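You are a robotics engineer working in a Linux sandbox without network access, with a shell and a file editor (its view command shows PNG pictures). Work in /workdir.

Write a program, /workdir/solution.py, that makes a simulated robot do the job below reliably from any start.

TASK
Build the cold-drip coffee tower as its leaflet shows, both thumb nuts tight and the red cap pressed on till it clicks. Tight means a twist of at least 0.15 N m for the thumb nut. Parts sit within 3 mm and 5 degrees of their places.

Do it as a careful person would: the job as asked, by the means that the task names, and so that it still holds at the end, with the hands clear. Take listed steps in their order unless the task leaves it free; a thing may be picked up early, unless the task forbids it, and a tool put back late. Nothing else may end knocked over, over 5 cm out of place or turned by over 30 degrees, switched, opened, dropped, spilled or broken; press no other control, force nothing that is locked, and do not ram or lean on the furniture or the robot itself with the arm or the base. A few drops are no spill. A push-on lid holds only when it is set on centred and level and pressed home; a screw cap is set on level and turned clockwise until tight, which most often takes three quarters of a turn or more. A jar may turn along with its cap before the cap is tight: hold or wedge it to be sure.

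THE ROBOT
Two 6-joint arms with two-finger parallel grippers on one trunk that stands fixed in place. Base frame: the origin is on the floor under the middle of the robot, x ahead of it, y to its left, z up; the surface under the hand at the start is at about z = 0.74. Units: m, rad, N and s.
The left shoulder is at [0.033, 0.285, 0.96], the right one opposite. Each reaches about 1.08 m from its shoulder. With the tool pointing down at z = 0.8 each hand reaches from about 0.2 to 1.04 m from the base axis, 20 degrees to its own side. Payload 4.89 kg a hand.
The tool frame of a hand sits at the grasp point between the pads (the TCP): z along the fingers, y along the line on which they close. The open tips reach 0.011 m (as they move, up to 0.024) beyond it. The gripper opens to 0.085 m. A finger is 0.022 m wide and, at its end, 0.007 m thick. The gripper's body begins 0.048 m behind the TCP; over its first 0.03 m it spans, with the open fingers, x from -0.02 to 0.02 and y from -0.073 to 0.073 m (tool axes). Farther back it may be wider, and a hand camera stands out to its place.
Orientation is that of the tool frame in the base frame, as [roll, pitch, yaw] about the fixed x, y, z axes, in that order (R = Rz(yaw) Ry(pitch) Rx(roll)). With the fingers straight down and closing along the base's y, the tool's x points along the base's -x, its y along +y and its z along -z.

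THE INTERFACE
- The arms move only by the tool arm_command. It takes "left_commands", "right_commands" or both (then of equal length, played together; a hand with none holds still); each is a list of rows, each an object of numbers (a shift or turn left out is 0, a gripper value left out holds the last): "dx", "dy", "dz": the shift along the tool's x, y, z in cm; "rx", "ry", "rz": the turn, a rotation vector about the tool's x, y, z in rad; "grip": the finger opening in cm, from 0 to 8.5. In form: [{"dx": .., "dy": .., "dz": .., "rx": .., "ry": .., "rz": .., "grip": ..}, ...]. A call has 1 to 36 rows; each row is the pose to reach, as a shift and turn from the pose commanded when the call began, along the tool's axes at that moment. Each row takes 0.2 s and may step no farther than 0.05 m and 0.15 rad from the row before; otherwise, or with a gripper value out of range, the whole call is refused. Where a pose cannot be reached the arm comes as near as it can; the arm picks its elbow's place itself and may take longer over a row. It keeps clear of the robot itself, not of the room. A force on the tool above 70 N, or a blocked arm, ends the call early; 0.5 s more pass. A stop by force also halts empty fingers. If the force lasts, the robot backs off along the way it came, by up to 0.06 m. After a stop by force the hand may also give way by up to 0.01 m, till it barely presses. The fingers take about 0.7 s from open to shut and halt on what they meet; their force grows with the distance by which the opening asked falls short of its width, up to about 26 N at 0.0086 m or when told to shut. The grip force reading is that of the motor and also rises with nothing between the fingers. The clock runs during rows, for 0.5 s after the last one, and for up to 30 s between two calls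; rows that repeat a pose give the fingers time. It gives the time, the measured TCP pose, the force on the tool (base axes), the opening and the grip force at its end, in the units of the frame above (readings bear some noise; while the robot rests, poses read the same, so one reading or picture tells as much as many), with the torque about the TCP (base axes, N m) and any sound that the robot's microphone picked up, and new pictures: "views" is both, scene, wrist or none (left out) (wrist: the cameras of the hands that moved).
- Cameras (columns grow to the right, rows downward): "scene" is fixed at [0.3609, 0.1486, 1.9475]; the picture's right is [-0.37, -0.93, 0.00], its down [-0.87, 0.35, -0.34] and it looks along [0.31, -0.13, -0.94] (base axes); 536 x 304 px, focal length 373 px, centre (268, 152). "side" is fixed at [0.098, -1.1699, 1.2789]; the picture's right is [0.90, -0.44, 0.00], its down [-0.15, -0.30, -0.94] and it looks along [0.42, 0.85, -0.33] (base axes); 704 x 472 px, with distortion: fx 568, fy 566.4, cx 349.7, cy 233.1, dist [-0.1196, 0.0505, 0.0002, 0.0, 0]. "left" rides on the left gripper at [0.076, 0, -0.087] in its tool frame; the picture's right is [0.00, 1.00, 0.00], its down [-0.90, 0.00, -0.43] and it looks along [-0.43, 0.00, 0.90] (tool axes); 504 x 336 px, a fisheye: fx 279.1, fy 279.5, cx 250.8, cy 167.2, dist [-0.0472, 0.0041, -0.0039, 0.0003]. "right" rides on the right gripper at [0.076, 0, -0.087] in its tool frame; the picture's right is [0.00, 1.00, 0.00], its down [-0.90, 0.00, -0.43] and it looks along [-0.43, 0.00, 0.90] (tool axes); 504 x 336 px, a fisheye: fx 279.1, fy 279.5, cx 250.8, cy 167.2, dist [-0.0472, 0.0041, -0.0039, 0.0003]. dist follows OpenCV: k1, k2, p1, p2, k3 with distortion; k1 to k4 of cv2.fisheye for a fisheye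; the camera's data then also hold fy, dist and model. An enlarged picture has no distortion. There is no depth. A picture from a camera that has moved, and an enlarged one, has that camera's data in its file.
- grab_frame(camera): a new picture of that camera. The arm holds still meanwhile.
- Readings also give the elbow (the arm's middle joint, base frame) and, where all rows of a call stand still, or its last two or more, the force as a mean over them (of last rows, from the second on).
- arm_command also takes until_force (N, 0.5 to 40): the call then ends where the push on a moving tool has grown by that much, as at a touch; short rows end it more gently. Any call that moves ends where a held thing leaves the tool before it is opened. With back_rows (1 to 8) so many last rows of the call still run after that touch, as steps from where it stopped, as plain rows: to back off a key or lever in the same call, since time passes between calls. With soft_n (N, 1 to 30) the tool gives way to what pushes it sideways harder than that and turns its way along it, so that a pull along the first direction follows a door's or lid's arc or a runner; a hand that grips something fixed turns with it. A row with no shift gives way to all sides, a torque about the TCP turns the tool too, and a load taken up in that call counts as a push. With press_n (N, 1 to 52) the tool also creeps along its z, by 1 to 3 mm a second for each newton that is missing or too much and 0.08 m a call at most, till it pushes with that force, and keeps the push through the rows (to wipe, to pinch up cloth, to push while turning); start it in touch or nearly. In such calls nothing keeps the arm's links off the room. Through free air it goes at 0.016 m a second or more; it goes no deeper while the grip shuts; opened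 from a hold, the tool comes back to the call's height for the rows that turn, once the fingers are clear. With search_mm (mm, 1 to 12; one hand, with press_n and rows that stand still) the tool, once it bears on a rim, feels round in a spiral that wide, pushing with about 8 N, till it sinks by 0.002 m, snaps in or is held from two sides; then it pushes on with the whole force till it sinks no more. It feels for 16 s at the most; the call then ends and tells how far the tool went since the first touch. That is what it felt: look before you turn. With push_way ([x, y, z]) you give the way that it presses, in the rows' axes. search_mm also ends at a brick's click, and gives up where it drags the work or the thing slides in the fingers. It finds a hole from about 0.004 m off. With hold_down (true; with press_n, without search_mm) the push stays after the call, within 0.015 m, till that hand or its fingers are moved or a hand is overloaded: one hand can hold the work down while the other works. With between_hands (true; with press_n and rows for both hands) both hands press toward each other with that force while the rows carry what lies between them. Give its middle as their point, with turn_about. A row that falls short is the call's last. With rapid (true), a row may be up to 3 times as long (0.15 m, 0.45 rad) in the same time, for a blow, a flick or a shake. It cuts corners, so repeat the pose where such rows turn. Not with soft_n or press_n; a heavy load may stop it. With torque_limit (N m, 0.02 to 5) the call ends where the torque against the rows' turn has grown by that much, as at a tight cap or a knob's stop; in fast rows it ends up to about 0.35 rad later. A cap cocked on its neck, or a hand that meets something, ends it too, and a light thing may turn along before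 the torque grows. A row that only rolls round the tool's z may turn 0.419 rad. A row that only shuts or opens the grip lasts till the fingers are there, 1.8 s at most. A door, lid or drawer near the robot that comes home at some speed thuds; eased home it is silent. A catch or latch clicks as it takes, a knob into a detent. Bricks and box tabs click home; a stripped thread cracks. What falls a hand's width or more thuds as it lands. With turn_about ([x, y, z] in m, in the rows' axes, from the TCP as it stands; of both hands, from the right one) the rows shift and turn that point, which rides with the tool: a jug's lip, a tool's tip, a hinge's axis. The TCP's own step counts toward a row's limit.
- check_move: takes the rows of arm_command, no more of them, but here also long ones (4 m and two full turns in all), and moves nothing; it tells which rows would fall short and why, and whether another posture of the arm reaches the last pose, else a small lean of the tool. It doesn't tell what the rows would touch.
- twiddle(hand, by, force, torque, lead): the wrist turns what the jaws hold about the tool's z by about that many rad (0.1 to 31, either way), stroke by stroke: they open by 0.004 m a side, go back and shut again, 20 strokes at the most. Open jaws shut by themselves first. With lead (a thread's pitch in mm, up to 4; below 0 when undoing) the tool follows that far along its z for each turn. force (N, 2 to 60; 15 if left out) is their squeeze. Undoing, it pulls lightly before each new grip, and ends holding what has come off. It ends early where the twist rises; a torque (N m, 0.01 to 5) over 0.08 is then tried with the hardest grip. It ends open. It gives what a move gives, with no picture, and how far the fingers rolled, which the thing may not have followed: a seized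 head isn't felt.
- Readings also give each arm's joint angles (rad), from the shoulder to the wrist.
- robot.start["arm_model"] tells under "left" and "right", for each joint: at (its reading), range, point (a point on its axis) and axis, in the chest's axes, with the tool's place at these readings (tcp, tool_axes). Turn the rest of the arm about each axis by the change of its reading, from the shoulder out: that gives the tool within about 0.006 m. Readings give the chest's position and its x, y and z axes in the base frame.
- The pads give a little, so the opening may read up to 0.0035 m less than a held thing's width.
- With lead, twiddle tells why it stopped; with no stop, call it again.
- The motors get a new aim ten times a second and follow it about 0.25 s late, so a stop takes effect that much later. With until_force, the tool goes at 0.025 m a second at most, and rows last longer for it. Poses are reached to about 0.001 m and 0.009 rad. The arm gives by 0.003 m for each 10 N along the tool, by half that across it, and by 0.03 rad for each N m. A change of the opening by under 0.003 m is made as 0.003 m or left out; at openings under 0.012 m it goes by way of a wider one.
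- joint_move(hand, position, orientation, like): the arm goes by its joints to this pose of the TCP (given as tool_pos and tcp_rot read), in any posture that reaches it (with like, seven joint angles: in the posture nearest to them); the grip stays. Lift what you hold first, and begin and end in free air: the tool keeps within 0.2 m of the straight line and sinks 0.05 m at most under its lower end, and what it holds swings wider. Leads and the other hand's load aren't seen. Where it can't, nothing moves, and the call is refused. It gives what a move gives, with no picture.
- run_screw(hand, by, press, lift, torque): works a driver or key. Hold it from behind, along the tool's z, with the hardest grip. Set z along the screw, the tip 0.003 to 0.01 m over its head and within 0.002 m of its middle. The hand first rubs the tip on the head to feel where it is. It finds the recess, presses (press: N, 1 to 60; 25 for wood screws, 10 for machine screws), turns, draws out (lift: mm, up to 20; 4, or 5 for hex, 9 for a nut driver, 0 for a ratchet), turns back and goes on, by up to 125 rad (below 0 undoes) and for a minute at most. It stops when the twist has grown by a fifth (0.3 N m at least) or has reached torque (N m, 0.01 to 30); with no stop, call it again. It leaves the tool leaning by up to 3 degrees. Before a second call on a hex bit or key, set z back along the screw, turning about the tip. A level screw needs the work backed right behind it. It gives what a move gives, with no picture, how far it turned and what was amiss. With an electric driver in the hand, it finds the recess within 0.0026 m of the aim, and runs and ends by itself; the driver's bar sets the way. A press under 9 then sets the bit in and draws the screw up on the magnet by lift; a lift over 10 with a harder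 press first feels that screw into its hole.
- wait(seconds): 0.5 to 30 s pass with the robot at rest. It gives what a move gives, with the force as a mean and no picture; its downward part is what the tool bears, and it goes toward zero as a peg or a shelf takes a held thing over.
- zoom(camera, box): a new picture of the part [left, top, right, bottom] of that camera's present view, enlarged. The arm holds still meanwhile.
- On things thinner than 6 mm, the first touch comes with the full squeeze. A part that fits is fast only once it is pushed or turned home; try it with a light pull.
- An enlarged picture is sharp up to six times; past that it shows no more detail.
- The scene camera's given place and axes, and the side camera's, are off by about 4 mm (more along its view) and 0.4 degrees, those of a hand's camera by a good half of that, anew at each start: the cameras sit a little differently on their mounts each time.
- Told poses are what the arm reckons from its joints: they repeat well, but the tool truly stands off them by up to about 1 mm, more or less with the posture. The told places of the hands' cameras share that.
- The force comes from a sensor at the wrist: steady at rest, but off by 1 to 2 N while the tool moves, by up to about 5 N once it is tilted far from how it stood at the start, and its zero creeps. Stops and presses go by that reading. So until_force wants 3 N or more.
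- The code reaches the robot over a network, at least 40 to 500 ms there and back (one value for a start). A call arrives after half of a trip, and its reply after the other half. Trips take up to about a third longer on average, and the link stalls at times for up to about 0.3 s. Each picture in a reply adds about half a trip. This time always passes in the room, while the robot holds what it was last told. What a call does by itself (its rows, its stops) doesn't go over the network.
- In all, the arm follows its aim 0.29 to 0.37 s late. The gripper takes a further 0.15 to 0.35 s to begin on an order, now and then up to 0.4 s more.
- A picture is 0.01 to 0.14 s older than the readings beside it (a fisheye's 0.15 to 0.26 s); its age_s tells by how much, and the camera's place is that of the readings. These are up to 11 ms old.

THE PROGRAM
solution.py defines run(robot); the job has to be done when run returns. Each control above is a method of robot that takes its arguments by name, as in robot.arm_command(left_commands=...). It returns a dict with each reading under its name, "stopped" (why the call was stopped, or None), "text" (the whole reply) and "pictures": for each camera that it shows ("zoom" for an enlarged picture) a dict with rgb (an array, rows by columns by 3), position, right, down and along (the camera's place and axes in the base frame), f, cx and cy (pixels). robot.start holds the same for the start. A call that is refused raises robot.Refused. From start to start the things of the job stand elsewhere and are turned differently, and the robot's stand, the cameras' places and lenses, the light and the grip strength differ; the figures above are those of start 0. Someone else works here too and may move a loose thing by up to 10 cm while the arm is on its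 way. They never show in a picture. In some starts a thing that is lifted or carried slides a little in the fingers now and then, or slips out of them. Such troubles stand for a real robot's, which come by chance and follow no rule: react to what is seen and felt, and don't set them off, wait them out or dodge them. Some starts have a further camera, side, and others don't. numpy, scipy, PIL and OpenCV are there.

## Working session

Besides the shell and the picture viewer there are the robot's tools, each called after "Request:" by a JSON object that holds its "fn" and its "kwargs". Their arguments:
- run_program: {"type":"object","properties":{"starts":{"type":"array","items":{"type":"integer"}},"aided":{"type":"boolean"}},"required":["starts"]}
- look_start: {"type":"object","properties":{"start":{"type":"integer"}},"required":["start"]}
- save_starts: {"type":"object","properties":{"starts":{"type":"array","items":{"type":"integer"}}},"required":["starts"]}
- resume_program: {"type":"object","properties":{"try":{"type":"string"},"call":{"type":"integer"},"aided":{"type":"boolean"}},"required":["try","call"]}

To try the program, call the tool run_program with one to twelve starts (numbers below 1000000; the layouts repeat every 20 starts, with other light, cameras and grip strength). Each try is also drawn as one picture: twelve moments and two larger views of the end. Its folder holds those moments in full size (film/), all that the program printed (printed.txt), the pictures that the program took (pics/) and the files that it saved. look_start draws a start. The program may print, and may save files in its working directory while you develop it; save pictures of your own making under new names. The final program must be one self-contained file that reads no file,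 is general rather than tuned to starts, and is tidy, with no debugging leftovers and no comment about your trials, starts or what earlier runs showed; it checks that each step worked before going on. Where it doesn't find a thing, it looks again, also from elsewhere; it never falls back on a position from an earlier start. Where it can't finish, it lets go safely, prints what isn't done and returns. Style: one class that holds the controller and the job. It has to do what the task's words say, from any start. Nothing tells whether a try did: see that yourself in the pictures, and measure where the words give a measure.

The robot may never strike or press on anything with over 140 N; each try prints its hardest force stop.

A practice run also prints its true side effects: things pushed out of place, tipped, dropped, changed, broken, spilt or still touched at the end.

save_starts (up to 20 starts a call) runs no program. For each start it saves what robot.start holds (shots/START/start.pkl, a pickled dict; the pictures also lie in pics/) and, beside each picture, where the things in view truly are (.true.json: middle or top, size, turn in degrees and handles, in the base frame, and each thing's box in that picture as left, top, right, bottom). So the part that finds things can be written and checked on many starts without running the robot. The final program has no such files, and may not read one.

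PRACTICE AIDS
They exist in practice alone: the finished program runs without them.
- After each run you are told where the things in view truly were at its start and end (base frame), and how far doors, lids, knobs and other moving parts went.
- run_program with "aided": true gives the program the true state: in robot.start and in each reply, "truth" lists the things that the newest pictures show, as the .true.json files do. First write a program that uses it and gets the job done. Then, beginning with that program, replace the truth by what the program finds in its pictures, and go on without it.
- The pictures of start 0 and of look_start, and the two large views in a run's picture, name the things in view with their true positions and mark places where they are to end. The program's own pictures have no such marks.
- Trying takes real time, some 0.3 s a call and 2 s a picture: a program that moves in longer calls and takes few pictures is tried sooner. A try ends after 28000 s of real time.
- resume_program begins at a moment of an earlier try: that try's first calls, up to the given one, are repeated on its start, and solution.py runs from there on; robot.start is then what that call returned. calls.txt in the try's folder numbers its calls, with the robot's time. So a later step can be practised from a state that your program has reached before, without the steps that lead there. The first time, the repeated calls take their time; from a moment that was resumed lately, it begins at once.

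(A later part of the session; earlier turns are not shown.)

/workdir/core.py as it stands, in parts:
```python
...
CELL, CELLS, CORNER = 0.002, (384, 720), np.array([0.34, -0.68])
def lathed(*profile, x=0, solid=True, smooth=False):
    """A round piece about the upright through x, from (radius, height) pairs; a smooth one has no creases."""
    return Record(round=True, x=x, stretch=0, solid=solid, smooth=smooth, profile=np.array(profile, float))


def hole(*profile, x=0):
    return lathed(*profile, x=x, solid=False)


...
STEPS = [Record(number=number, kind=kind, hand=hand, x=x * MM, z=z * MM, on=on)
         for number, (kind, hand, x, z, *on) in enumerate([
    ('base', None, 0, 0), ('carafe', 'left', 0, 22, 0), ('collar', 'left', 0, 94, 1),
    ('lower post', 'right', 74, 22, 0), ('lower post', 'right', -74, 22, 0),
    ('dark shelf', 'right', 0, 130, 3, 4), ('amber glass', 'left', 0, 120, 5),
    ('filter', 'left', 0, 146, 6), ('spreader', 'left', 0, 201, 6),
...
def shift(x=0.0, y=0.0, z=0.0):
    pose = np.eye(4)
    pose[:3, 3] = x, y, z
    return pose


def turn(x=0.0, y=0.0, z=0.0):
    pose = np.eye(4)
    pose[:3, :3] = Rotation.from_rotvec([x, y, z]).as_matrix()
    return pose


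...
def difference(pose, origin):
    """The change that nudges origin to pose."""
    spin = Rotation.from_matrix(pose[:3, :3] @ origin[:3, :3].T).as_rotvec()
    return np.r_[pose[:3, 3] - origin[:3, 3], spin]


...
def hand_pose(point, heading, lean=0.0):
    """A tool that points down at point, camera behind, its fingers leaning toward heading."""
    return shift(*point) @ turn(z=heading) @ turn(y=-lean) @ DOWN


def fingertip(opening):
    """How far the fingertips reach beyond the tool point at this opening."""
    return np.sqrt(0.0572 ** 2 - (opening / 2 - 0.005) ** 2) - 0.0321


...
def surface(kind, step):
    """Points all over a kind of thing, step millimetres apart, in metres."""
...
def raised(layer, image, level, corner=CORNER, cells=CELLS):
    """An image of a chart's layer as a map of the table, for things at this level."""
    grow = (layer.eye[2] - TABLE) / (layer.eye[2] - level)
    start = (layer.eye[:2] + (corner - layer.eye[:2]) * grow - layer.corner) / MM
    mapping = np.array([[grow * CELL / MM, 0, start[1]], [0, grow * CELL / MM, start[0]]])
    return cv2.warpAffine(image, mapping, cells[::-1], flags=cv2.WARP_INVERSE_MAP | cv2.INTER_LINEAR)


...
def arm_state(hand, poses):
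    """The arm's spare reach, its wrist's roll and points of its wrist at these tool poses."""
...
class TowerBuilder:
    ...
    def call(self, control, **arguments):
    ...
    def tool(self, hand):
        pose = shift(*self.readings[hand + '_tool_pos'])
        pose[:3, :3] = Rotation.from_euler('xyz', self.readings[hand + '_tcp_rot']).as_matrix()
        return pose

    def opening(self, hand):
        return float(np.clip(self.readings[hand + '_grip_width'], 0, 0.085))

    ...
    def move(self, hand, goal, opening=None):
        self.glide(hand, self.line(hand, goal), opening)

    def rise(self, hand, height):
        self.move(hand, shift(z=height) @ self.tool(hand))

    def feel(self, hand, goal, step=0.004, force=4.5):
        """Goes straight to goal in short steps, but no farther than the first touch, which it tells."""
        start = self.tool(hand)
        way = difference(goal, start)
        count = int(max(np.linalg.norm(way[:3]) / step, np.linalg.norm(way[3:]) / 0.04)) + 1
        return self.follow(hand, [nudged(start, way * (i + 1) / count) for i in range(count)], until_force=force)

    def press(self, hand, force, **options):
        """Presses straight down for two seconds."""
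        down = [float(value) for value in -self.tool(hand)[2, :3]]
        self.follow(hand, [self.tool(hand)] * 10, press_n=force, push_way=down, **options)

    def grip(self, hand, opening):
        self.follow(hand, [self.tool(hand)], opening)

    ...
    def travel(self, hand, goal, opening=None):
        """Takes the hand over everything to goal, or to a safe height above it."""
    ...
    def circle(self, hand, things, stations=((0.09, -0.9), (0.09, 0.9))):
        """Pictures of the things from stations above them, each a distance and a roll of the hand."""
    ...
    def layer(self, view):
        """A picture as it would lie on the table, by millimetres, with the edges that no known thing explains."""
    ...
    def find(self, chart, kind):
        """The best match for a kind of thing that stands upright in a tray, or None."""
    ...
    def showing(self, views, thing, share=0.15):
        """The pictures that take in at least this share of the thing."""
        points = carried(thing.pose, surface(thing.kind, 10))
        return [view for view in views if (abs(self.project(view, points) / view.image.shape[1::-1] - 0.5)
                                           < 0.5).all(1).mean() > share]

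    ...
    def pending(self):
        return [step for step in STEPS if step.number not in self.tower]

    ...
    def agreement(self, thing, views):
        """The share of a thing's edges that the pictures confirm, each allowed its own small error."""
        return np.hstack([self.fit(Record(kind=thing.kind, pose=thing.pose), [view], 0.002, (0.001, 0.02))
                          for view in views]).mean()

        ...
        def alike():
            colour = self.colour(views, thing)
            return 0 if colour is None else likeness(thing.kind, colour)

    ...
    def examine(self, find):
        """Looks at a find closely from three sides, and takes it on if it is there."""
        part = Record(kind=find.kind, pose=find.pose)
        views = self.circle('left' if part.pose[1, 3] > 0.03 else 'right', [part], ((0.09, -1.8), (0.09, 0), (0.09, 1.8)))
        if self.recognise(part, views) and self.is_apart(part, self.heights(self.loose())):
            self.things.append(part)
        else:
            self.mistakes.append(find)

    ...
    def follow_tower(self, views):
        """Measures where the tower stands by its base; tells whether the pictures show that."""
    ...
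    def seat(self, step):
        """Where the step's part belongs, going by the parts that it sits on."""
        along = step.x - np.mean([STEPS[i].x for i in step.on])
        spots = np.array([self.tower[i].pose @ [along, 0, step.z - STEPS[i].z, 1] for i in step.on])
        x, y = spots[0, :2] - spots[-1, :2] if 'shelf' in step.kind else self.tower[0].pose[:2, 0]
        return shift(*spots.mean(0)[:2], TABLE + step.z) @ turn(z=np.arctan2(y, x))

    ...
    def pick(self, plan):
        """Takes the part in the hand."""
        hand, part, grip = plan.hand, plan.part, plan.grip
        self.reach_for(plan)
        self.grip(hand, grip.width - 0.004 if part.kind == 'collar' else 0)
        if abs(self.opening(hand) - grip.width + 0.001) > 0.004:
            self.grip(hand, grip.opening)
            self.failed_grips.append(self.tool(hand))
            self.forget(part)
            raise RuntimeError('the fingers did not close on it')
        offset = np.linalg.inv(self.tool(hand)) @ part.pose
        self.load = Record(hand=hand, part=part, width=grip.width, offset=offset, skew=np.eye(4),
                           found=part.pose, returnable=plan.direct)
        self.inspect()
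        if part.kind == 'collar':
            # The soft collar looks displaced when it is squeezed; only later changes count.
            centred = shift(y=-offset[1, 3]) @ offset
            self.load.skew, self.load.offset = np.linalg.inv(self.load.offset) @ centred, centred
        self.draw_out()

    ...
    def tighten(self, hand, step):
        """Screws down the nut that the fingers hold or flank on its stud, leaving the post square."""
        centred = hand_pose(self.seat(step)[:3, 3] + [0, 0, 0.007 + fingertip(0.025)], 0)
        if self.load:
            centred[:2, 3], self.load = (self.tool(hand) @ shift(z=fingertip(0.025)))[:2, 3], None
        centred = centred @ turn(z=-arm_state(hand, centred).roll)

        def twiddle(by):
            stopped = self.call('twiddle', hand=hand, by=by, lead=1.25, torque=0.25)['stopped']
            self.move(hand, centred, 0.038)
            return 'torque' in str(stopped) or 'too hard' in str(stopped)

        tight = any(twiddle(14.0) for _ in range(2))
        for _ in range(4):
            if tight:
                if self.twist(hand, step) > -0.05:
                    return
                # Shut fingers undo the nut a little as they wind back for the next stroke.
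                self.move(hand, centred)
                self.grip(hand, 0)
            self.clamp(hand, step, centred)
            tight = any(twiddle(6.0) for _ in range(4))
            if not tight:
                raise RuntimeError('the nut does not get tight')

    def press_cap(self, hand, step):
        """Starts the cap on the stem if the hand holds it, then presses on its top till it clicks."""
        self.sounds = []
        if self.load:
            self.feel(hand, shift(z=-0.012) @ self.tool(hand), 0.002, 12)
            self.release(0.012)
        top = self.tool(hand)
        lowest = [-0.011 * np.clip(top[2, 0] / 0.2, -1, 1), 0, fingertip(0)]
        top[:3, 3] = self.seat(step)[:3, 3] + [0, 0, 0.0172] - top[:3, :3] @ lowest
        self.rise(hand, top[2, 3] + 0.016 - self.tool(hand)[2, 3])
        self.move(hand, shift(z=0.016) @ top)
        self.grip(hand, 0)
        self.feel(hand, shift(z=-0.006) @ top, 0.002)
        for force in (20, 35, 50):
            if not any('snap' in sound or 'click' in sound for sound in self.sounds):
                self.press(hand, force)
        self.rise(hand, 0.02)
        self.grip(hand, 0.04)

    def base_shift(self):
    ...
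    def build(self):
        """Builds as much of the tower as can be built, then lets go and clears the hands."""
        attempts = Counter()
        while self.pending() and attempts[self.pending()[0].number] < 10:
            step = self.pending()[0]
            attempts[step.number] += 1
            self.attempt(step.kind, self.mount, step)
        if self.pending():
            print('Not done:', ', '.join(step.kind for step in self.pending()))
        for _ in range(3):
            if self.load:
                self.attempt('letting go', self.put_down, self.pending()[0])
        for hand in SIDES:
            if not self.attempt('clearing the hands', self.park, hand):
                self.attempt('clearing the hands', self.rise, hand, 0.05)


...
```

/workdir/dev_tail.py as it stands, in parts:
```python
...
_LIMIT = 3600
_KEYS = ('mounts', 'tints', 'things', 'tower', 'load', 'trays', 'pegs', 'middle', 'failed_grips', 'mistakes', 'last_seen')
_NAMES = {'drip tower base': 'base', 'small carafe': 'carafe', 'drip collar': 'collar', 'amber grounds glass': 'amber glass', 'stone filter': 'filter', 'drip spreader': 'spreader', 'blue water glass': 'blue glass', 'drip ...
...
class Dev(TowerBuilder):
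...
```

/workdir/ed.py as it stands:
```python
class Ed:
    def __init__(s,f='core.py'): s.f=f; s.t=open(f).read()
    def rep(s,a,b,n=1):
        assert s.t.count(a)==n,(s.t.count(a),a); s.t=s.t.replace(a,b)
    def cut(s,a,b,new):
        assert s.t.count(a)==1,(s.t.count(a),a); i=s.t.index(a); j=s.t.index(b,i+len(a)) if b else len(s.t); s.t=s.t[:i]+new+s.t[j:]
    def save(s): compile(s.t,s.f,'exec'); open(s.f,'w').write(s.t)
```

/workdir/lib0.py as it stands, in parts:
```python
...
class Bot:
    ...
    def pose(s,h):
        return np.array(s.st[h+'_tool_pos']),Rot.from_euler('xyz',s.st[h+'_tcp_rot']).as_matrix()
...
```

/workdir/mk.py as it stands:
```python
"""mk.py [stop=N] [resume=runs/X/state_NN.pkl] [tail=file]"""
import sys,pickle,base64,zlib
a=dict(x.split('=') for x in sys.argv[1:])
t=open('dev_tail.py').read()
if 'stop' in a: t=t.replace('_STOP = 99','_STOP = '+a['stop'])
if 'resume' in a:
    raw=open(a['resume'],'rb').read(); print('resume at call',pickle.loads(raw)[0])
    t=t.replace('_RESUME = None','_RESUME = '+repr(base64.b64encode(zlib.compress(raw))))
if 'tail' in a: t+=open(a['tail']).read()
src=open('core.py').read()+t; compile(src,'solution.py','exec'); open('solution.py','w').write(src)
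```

```bash
cd /workdir && cat > tail_torque.py <<'E'


def run(robot):
    b = Dev(robot); b.f = open('log.txt', 'w'); b.fits = []; b.events = []; b.t0 = _time.time()
    b.n, state = _pickle.loads(_zlib.decompress(_b64.b64decode(_RESUME))); b.__dict__.update(state)
    hand = 'right'
    for step in STEPS[12:14]:
        centred = hand_pose(b.seat(step)[:3, 3] + [0, 0, 0.007 + fingertip(0.025)], 0)
        centred = centred @ turn(z=-arm_state(hand, centred).roll)
        b.travel(hand, centred, 0.038); b.move(hand, centred); b.grip(hand, 0)
        zero = b.call('wait', seconds=1.0)[hand + '_torque'][2]
        for k in range(1, 16):
            r = b.call('arm_command', right_commands=[dict(rz=0.015)] * 3, views='scene')
            t = r[hand + '_torque'][2] - zero
            y = lambda n: [x['yaw'] for x in b.truth if n in x['name']]
            print(step.number, k, 'hand %.1f' % np.degrees(difference(b.tool(hand), centred)[5]), 'T %.2f' % t, 'nut', y('nut'), 'post', y('upper post'), 'base', y('base'), r['stopped'])
            if abs(t) > 0.5: break
        b.grip(hand, 0.038); b.rise(hand, 0.06)
E
python mk.py resume=runs/030_start79/state_14.pkl tail=tail_torque.py
```

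```text
resume at call 432
```

Request:
{"fn": "resume_program", "kwargs": {"try": "runs/030_start79", "call": 432, "aided": true}}

```text
start 79: the program ran to its end; ended at 1049 s after 42 calls; force stops 0; side effects: none; picture: runs/031_start79/film.png
truly, at the start (base frame, m): drip tower base middle [0.695, 0.0, 0.763], turned -79.0 degrees; small carafe middle [0.793, 0.378, 0.784], turned 26.0 degrees; drip collar middle [0.56, 0.245, 0.753], turned -90.0 degrees; lower post middle [0.79, -0.23, 0.815], turned -90.0 degrees; upper post middle [0.79, -0.35, 0.805], turned -90.0 degrees; lower post middle [0.79, -0.29, 0.815], turned -90.0 degrees; upper post middle [0.79, -0.41, 0.805], turned -90.0 degrees; dark shelf middle [0.71, -0.315, 0.758], turned -90.0 degrees; pale shelf middle [0.618, -0.315, 0.758], turned -90.0 degrees; amber grounds glass middle [0.778, 0.285, 0.788], turned -90.0 degrees; stone filter middle [0.636, 0.396, 0.773], turned 101.0 degrees; drip spreader middle [0.539, 0.472, 0.753], turned 50.0 degrees; blue water glass middle [0.68, 0.297, 0.795], turned -90.0 degrees; drip valve middle [0.725, 0.22, 0.809], turned -90.0 degrees; tank lid middle [0.585, 0.315, 0.753], turned -90.0 degrees; thumb nut middle [0.553, -0.208, 0.752], turned 165.0 degrees
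truly, at the end (base frame, m): drip tower base middle [0.695, 0.0, 0.763], turned -79.0 degrees; small carafe middle [0.695, 0.0, 0.802], turned -8.0 degrees; drip collar middle [0.694, 0.0, 0.843], turned -143.0 degrees; lower post middle [0.681, 0.073, 0.833], turned -170.0 degrees; upper post middle [0.682, 0.073, 0.943], turned 99.0 degrees; lower post middle [0.71, -0.072, 0.833], turned -80.0 degrees; upper post middle [0.71, -0.071, 0.944], turned -81.0 degrees; dark shelf middle [0.696, 0.0, 0.876], turned -79.0 degrees; pale shelf middle [0.696, 0.002, 0.988], turned 101.0 degrees; amber grounds glass middle [0.695, 0.0, 0.904], turned -109.0 degrees; stone filter middle [0.695, 0.0, 0.915], turned 67.0 degrees; drip spreader middle [0.695, 0.0, 0.951], turned 1.0 degrees; blue water glass middle [0.68, 0.297, 0.795], turned -90.0 degrees; drip valve middle [0.725, 0.22, 0.809], turned -90.0 degrees; tank lid middle [0.585, 0.315, 0.753], turned -90.0 degrees; thumb nut middle [0.71, -0.071, 1.002], turned 151.0 degrees
12 1 hand -0.5 T -0.01 nut [152.0] post [100.0, -80.0] base [-79.0] None
12 2 hand -1.7 T -0.05 nut [153.0] post [100.0, -80.0] base [-79.0] None
12 3 hand -2.4 T -0.05 nut [153.0] post [100.0, -79.0] base [-79.0] None
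12 4 hand -3.4 T -0.05 nut [153.0] post [100.0, -79.0] base [-79.0] None
12 5 hand -4.2 T -0.01 nut [153.0] post [100.0, -80.0] base [-79.0] None
12 6 hand -4.7 T 0.05 nut [153.0] post [100.0, -80.0] base [-79.0] None
12 7 hand -5.8 T 0.09 nut [152.0] post [99.0, -80.0] base [-79.0] None
12 8 hand -6.6 T 0.15 nut [152.0] post [99.0, -81.0] base [-79.0] None
12 9 hand -7.2 T 0.12 nut [151.0] post [98.0, -81.0] base [-79.0] None
12 10 hand -8.1 T 0.18 nut [151.0] post [98.0, -81.0] base [-79.0] None
12 11 hand -8.7 T 0.24 nut [151.0] post [98.0, -82.0] base [-79.0] None
12 12 hand -9.7 T 0.28 nut [151.0] post [97.0, -82.0] base [-79.0] None
12 13 hand -10.5 T 0.34 nut [150.0] post [97.0, -82.0] base [-79.0] None
12 14 hand -11.2 T 0.40 nut [150.0] post [97.0, -82.0] base [-79.0] None
12 15 hand -12.0 T 0.42 nut [150.0] post [97.0, -82.0] base [-79.0] None
13 1 hand -0.8 T 0.14 nut [151.0] post [98.0, -81.0] base [-79.0] None
13 2 hand -1.5 T 0.18 nut [151.0] post [98.0, -81.0] base [-79.0] None
13 3 hand -2.2 T 0.16 nut [151.0] post [98.0, -81.0] base [-79.0] None
13 4 hand -3.2 T 0.16 nut [151.0] post [98.0, -82.0] base [-79.0] None
13 5 hand -4.0 T 0.17 nut [150.0] post [98.0, -82.0] base [-79.0] None
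13 6 hand -5.0 T 0.16 nut [150.0] post [98.0, -82.0] base [-79.0] None
13 7 hand -5.8 T 0.14 nut [150.0] post [98.0, -82.0] base [-79.0] None
13 8 hand -6.6 T 0.14 nut [150.0] post [98.0, -82.0] base [-79.0] None
13 9 hand -7.4 T 0.15 nut [150.0] post [98.0, -82.0] base [-79.0] None
13 10 hand -8.5 T 0.08 nut [151.0] post [98.0, -82.0] base [-79.0] None
13 11 hand -9.3 T 0.08 nut [151.0] post [98.0, -82.0] base [-79.0] None
13 12 hand -10.2 T 0.09 nut [151.0] post [98.0, -82.0] base [-79.0] None
13 13 hand -11.1 T 0.07 nut [151.0] post [98.0, -82.0] base [-79.0] None
13 14 hand -12.0 T 0.07 nut [151.0] post [98.0, -82.0] base [-79.0] None
13 15 hand -13.0 T 0.05 nut [151.0] post [98.0, -82.0] base [-79.0] None
```

```bash
cd /workdir && cat runs/031_start79/log.txt | cut -c1-230 | head -20; python - <<'E'
from ed import Ed
e=Ed('tail_torque.py')
e.rep("for step in STEPS[12:14]:","for step in STEPS[13], STEPS[12]:")
e.rep("        b.travel(hand, centred, 0.038); b.move(hand, centred); b.grip(hand, 0)\n        zero = b.call('wait', seconds=1.0)[hand + '_torque'][2]\n",
"        b.travel(hand, centred, 0.038); b.move(hand, centred)\n        zero = b.call('wait', seconds=1.0)[hand + '_torque'][2]; b.grip(hand, 0)\n")
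e.rep("range(1, 16)","range(1, 22)")
e.rep("dict(rz=0.015)","dict(rz=0.035)")
e.rep("r['stopped'])","'w %.1f' % (b.opening(hand) * 1e3), r['stopped'] or '')")
e.rep("> 0.5: break","> 0.45: break")
e.save()
E
python mk.py resume=runs/030_start79/state_14.pkl tail=tail_torque.py
```

```text
 435   996 grip -> 24.8 asked 0.0 force 30.7 
 436   997 CALL wait {'seconds': 1.0} stopped= None (680.5 74.6 1025.5 t179.6) F [-0.2 -0.3  0.1] T [-0.15, -0.06, -0.04] w 24.8 
 436   997 TEXT 
 437   998 CALL arm_command {'views': 'scene'} stopped= None (680.5 74.4 1025.4 t179.6) F [-0.1 -0.4  0.1] T [-0.1, -0.04, -0.05] w 24.8 
 438  1000 CALL arm_command {'views': 'scene'} stopped= None (680.5 74.0 1025.5 t179.7) F [-0.6 -0.3  0.1] T [-0.11, -0.12, -0.09] w 24.8 
 439  1001 CALL arm_command {'views': 'scene'} stopped= None (680.5 73.9 1025.5 t179.7) F [-1.   0.1  0.4] T [-0.11, -0.15, -0.09] w 24.4 
 440  1002 CALL arm_command {'views': 'scene'} stopped= None (680.6 73.9 1025.5 t179.7) F [-0.8  0.4  0.2] T [-0.11, -0.12, -0.09] w 24.4 
 441  1004 CALL arm_command {'views': 'scene'} stopped= None (680.6 73.8 1025.5 t179.8) F [-0.5  0.3  0. ] T [-0.11, -0.08, -0.05] w 24.4 
 442  1005 CALL arm_command {'views': 'scene'} stopped= None (680.0 74.0 1025.5 t179.9) F [-0.1 -0.1  0.4] T [-0.15, -0.15, 0.01] w 24.0 
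 443  1006 CALL arm_command {'views': 'scene'} stopped= None (680.0 73.9 1025.5 t179.9) F [-0.3  0.4  0.6] T [-0.16, -0.11, 0.05] w 24.0 
 444  1008 CALL arm_command {'views': 'scene'} stopped= None (680.2 73.8 1025.5 t179.8) F [0.2 0.1 0.5] T [-0.12, -0.05, 0.11] w 24.0 
 445  1009 CALL arm_command {'views': 'scene'} stopped= None (680.4 74.4 1025.6 t179.8) F [ 0.1 -0.9  0.3] T [-0.15, -0.12, 0.08] w 24.0 
 446  1011 CALL arm_command {'views': 'scene'} stopped= None (680.4 74.4 1025.6 t179.7) F [ 0.1 -0.2  0.1] T [-0.13, -0.07, 0.14] w 24.0 
 447  1012 CALL arm_command {'views': 'scene'} stopped= None (680.7 74.2 1025.6 t179.8) F [0.2 0.  0. ] T [-0.17, -0.08, 0.2] w 24.0 
 448  1013 CALL arm_command {'views': 'scene'} stopped= None (680.0 74.0 1025.6 t179.9) F [ 0.2 -0.2  0. ] T [-0.09, -0.16, 0.24] w 24.0 
 449  1015 CALL arm_command {'views': 'scene'} stopped= None (680.2 73.8 1025.7 t179.9) F [-0.1 -0.1  0.2] T [-0.1, -0.11, 0.3] w 24.4 
 450  1016 CALL arm_command {'views': 'scene'} stopped= None (680.4 74.3 1025.7 t179.8) F [ 0.1 -1.7  0.5] T [-0.12, -0.11, 0.36] w 24.4 
 451  1017 CALL arm_command {'views': 'scene'} stopped= None (680.5 74.2 1025.7 t179.8) F [ 0.1 -0.6  0.2] T [-0.1, -0.09, 0.38] w 24.4 
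 452  1019 grip -> 38.4 asked 38.0 force 0.1 
 456  1025 grip -> 26.0 asked 0.0 force 31.0 
resume at call 432
```

Request:
{"fn": "resume_program", "kwargs": {"try": "runs/030_start79", "call": 432, "aided": true}}

```text
start 79: the program ran to its end; ended at 1067 s after 54 calls; force stops 0; side effects: none; picture: runs/032_start79/film.png
truly, at the start (base frame, m): drip tower base middle [0.695, 0.0, 0.763], turned -79.0 degrees; small carafe middle [0.793, 0.378, 0.784], turned 26.0 degrees; drip collar middle [0.56, 0.245, 0.753], turned -90.0 degrees; lower post middle [0.79, -0.23, 0.815], turned -90.0 degrees; upper post middle [0.79, -0.35, 0.805], turned -90.0 degrees; lower post middle [0.79, -0.29, 0.815], turned -90.0 degrees; upper post middle [0.79, -0.41, 0.805], turned -90.0 degrees; dark shelf middle [0.71, -0.315, 0.758], turned -90.0 degrees; pale shelf middle [0.618, -0.315, 0.758], turned -90.0 degrees; amber grounds glass middle [0.778, 0.285, 0.788], turned -90.0 degrees; stone filter middle [0.636, 0.396, 0.773], turned 101.0 degrees; drip spreader middle [0.539, 0.472, 0.753], turned 50.0 degrees; blue water glass middle [0.68, 0.297, 0.795], turned -90.0 degrees; drip valve middle [0.725, 0.22, 0.809], turned -90.0 degrees; tank lid middle [0.585, 0.315, 0.753], turned -90.0 degrees; thumb nut middle [0.553, -0.208, 0.752], turned 165.0 degrees
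truly, at the end (base frame, m): drip tower base middle [0.695, 0.0, 0.763], turned -79.0 degrees; small carafe middle [0.695, 0.001, 0.802], turned -8.0 degrees; drip collar middle [0.694, 0.0, 0.843], turned -143.0 degrees; lower post middle [0.681, 0.073, 0.833], turned -171.0 degrees; upper post middle [0.681, 0.073, 0.944], turned 98.0 degrees; lower post middle [0.71, -0.072, 0.833], turned -79.0 degrees; upper post middle [0.71, -0.071, 0.944], turned -81.0 degrees; dark shelf middle [0.696, 0.001, 0.876], turned -79.0 degrees; pale shelf middle [0.696, 0.002, 0.988], turned 101.0 degrees; amber grounds glass middle [0.695, 0.0, 0.904], turned -110.0 degrees; drip spreader middle [0.696, 0.0, 0.951], turned 1.0 degrees; blue water glass middle [0.68, 0.297, 0.795], turned -90.0 degrees; drip valve middle [0.725, 0.22, 0.809], turned -90.0 degrees; tank lid middle [0.585, 0.315, 0.753], turned -90.0 degrees; thumb nut middle [0.71, -0.071, 1.002], turned 150.0 degrees; thumb nut middle [0.681, 0.073, 1.002], turned 42.0 degrees
.0, 44.0] post [98.0, -81.0] base [-79.0] w 24.0 
13 13 hand -25.7 T 0.19 nut [150.0, 43.0] post [98.0, -82.0] base [-79.0] w 24.0 
13 14 hand -27.7 T 0.34 nut [150.0, 42.0] post [97.0, -82.0] base [-79.0] w 24.4 
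13 15 hand -29.6 T 0.39 nut [149.0, 42.0] post [97.0, -83.0] base [-79.0] w 24.4 
13 16 hand -31.7 T 0.37 nut [149.0, 42.0] post [97.0, -83.0] base [-79.0] w 24.8 
13 17 hand -33.6 T 0.35 nut [149.0, 42.0] post [97.0, -83.0] base [-79.0] w 24.8 
13 18 hand -35.6 T 0.34 nut [149.0, 42.0] post [97.0, -83.0] base [-79.0] w 25.2 
13 19 hand -37.7 T 0.28 nut [148.0, 43.0] post [97.0, -83.0] base [-79.0] w 25.2 
13 20 hand -39.8 T 0.28 nut [148.0, 43.0] post [97.0, -83.0] base [-79.0] w 25.6 
13 21 hand -41.8 T 0.27 nut [148.0, 43.0] post [97.0, -83.0] base [-79.0] w 25.6 
12 1 hand -2.4 T -0.10 nut [151.0, 45.0] post [100.0, -80.0] base [-79.0] w 24.4 
12 2 hand -4.1 T -0.04 nut [151.0, 45.0] post [100.0, -80.0] base [-79.0] w 24.4 
12 3 hand -6.1 T 0.08 nut [150.0, 44.0] post [99.0, -81.0] base [-79.0] w 24.0 
12 4 hand -8.1 T 0.15 nut [149.0, 44.0] post [98.0, -82.0] base [-79.0] w 24.0 
12 5 hand -9.6 T 0.24 nut [149.0, 43.0] post [98.0, -82.0] base [-79.0] w 24.0 
12 6 hand -11.5 T 0.36 nut [148.0, 42.0] post [97.0, -83.0] base [-79.0] w 24.4 
12 7 hand -13.6 T 0.41 nut [148.0, 42.0] post [97.0, -83.0] base [-79.0] w 24.4 
12 8 hand -15.6 T 0.36 nut [148.0, 42.0] post [97.0, -83.0] base [-79.0] w 24.8 
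12 9 hand -17.4 T 0.35 nut [148.0, 41.0] post [97.0, -83.0] base [-79.0] w 25.2 
12 10 hand -19.4 T 0.31 nut [148.0, 41.0] post [97.0, -83.0] base [-79.0] w 25.2 
12 11 hand -21.5 T 0.29 nut [148.0, 41.0] post [97.0, -82.0] base [-79.0] w 25.6 
12 12 hand -23.5 T 0.28 nut [148.0, 41.0] post [97.0, -82.0] base [-79.0] w 25.6 
12 13 hand -25.8 T 0.27 nut [148.0, 41.0] post [97.0, -82.0] base [-79.0] w 25.6 
12 14 hand -27.8 T 0.23 nut [148.0, 41.0] post [97.0, -82.0] base [-79.0] w 26.0 
12 15 hand -30.0 T 0.21 nut [148.0, 41.0] post [97.0, -82.0] base [-79.0] w 26.0 
12 16 hand -31.7 T 0.21 nut [149.0, 41.0] post [97.0, -82.0] base [-79.0] w 26.0 
12 17 hand -34.1 T 0.17 nut [149.0, 40.0] post [97.0, -82.0] base [-79.0] w 26.0 
12 18 hand -35.8 T 0.14 nut [149.0, 41.0] post [97.0, -82.0] base [-79.0] w 26.0 
12 19 hand -37.9 T 0.12 nut [149.0, 41.0] post [97.0, -82.0] base [-79.0] w 26.0 
12 20 hand -40.0 T 0.08 nut [149.0, 41.0] post [97.0, -82.0] base [-79.0] w 25.6 
12 21 hand -41.9 T 0.06 nut [149.0, 41.0] post [98.0, -82.0] base [-79.0] w 25.6
```

```bash
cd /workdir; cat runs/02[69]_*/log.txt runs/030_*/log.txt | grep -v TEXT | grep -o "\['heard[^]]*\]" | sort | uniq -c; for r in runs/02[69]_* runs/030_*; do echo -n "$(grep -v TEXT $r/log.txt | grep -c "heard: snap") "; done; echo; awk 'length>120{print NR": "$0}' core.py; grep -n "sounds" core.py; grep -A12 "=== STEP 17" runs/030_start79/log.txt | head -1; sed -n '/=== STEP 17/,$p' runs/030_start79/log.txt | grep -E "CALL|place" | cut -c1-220
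```

```text
     24 ['heard: snap']
      6 ['heard: thud']
1 1 1 1 1 1 1 1 1 1 1 1 1 1 1 1 1 1 1 1 1 1 1 1 
57:                  hole((20.5, 0), (20.5, 7)), *[lathed((ring + side, 10.2)) for ring in (7, 13, 19) for side in (-0.87, 0.87)]],
846:             edges = cv2.GaussianBlur(layer.edges * (1 - layer.covered[..., None] * np.float32([0.7, 0.7, 0])), (0, 0), 1.2)
847:             maps = np.array([raised(layer, edges, level + lift, spot - size / 2 * CELL, (size, size)) for lift in lifts])
866:             if len(best) < 8 and all(np.linalg.norm(difference(pose, other) * [20, 20, 20, 1, 1, 0]) > 0.25 for other in best):
1055:         if np.ptp(surface(thing.kind, 5), axis=0).max() < 0.06 and alike() > 0.15 and self.agreement(thing, views) < 0.72:
1068:         views = self.circle('left' if part.pose[1, 3] > 0.03 else 'right', [part], ((0.09, -1.8), (0.09, 0), (0.09, 1.8)))
1118:             if np.linalg.norm(pose[:2, 3] - before[:2, 3]) < 0.2 and self.follow_tower(self.showing(views, self.tower[0])):
1206:         return sum((np.linalg.norm(poses[:, :2, 3] - pose[:2, 3], axis=1) < 0.02) & (poses[:, 2, 3] < pose[2, 3] + 0.003)
483:        self.sounds = []
491:        self.sounds += [line for line in reply['text'].splitlines() if line.startswith('heard')]
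1487:        self.sounds = []
1499:            if not any('snap' in sound or 'click' in sound for sound in self.sounds):
 504  1102 === STEP 17 cap 0
 509  1116  CALL arm_command {'until_force': 4.5} stopped= None (639.8 -501.5 793.9 t179.0) F [-0.8  1.2  0. ] T [-0.16, -0.1, 0.01] w 35.6 
 512  1120  CALL arm_command {'until_force': 4.5} stopped= None (639.6 -501.4 770.0 t179.4) F [-0.6  0.7  0.3] T [-0.1, -0.08, 0.0] w 35.6 
 525  1142  CALL arm_command {'until_force': 4.5} stopped= stopped in row 10 (right hand): TOUCH (698.1 -0.5 1119.5 t179.5) F [-0.8  0.7  1.1] T [-0.08, -0.11, 0.01] w 21.6 
 525  1142 place -> [0.3 0.0 2.1|0.3 -0.2 59.9] 
 526  1144  CALL arm_command {'until_force': 12} stopped= stopped in row 6 (right hand): TOUCH (697.7 -0.4 1119.5 t179.8) F [-0.6  0.7  0.9] T [-0.1, -0.11, -0.02] w 21.6 
 531  1152  CALL arm_command {'until_force': 4.5} stopped= stopped in row 12 (right hand): TOUCH (696.1 0.0 1130.0 t179.7) F [-0.5  0.6  0.8] T [-0.09, -0.03, 0.0] w 0.0 
 532  1155  CALL arm_command {'press_n': 20, 'push_way': [0.002999995500002025, 0.003592629694411734, 0.9999890464594494]} stopped= None (695.8 -0.1 1129.5 t179.5) F [-0.7  0.9 20.3] T [-0.13, -0.09, 0.0] w 0.0 
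 533  1157  CALL arm_command {'press_n': 35, 'push_way': [-0.003999989333341866, 0.00859247911199733, 0.9999550836852836]} stopped= None (695.4 0.2 1128.5 t178.9) F [-0.6 -0.2 35.4] T [-0.03, -0.01, 0.0] w 0.0 ['heard: s
```

```bash
cd /workdir && python - <<'E'
from ed import Ed
e=Ed('core.py')
e.rep("        self.sounds = []\n        self.load = None\n","        self.clicked = False\n        self.load = None\n")
e.rep("""        self.sounds += [line for line in reply['text'].splitlines() if line.startswith('heard')]
""","""        self.clicked |= any(line.startswith('heard') and ('snap' in line or 'click' in line)
                            for line in reply['text'].splitlines())
""")
e.rep("""        self.sounds = []
        if self.load:
            self.feel(hand, shift(z=-0.012)""","""        if self.load:
            self.feel(hand, shift(z=-0.012)""")
e.rep("""        for force in (20, 35, 50):
            if not any('snap' in sound or 'click' in sound for sound in self.sounds):
                self.press(hand, force)
        self.rise(hand, 0.02)
        self.grip(hand, 0.04)
""","""        for force in (20, 35, 52):
            if not self.clicked:
                self.press(hand, force)
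        self.rise(hand, 0.02)
        self.grip(hand, 0.04)
        if not self.clicked:
            raise RuntimeError('it has not clicked')
""")
e.rep("""        offset = np.linalg.inv(self.tool(hand)) @ part.pose
        self.load = Record(""","""        offset, self.clicked = np.linalg.inv(self.tool(hand)) @ part.pose, False
        self.load = Record(""")
e.rep("""hole((20.5, 0), (20.5, 7)), *[lathed((ring""","""hole((20.5, 0), (20.5, 7)),
                 *[lathed((ring""")
e.rep("""            edges = cv2.GaussianBlur(layer.edges * (1 - layer.covered[..., None] * np.float32([0.7, 0.7, 0])), (0, 0), 1.2)
            maps = np.array([raised(layer, edges, level + lift, spot - size / 2 * CELL, (size, size)) for lift in lifts])
""","""            edges = layer.edges * (1 - layer.covered[..., None] * np.float32([0.7, 0.7, 0]))
            edges, corner = cv2.GaussianBlur(edges, (0, 0), 1.2), spot - size / 2 * CELL
            maps = np.array([raised(layer, edges, level + lift, corner, (size, size)) for lift in lifts])
""")
e.rep("""            if len(best) < 8 and all(np.linalg.norm(difference(pose, other) * [20, 20, 20, 1, 1, 0]) > 0.25 for other in best):
""","""            if len(best) < 8 and all(np.linalg.norm(difference(pose, other) * [20, 20, 20, 1, 1, 0]) > 0.25
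                                     for other in best):
""")
e.rep("""        if np.ptp(surface(thing.kind, 5), axis=0).max() < 0.06 and alike() > 0.15 and self.agreement(thing, views) < 0.72:
""","""        small = np.ptp(surface(thing.kind, 5), axis=0).max() < 0.06
        if small and alike() > 0.15 and self.agreement(thing, views) < 0.72:
""")
e.rep("""        part = Record(kind=find.kind, pose=find.pose)
        views = self.circle('left' if part.pose[1, 3] > 0.03 else 'right', [part], ((0.09, -1.8), (0.09, 0), (0.09, 1.8)))
""","""        part, hand = Record(kind=find.kind, pose=find.pose), 'left' if find.pose[1, 3] > 0.03 else 'right'
        views = self.circle(hand, [part], ((0.09, -1.8), (0.09, 0), (0.09, 1.8)))
""")
e.rep("""            if np.linalg.norm(pose[:2, 3] - before[:2, 3]) < 0.2 and self.follow_tower(self.showing(views, self.tower[0])):
""","""            near = np.linalg.norm(pose[:2, 3] - before[:2, 3]) < 0.2
            if near and self.follow_tower(self.showing(views, self.tower[0])):
""")
e.rep("""        return sum((np.linalg.norm(poses[:, :2, 3] - pose[:2, 3], axis=1) < 0.02) & (poses[:, 2, 3] < pose[2, 3] + 0.003)
""","""        return sum((np.linalg.norm(poses[:, :2, 3] - pose[:2, 3], axis=1) < 0.02)
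                   & (poses[:, 2, 3] < pose[2, 3] + 0.003)
""")
e.rep("""            print('Not done:', ', '.join(step.kind for step in self.pending()))
""","""            print('Not done:', ', '.join(step.kind for step in self.pending()))
        else:
            print('The tower is built, both nuts are tight and the cap has clicked.')
""")
e.save()
E
awk 'length>120{print NR": "$0}' core.py; grep -n "sounds" core.py dev_tail.py; sed -i "s/'mistakes', 'last_seen')/'mistakes', 'last_seen', 'clicked')/" dev_tail.py; cp core.py core_v11.py; cp core.py solution.py; grep -n "#" solution.py
```

```text
41:# A piece with one pair only is a line on the surface.
70:# Logarithms of red over green, blue over green and brightness, each against the trays'.
80:# The width between the fingers, and the heights of the fingertips, the preferred one first.
88:# For a thing that has fallen over: its tilt in degrees, and the width and the ends of its handle.
96:# The parts that stand on pegs in the trays.
99:# How far above its seat a part rests before it is screwed or pressed home.
102:# The leaflet: the part, the hand, its place along the base, its foot's height, the steps it sits on.
253:        # With no room on one side, a finger goes into the middle hole.
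487:    # ---- The robot ----
626:    # ---- Pictures ----
767:    # ---- Finding things ----
1061:            # A small thing shows much the same outline however it lies.
1138:    # ---- Planning ----
1194:            # The valve has no foot to stand on.
1271:    # ---- Handling ----
1316:            # The soft collar looks displaced when it is squeezed; only later changes count.
1413:                # A lightly held part that meets something slides in the fingers instead.
1484:                # Shut fingers undo the nut a little as they wind back for the next stroke.
1563:    # ---- The job ----
```

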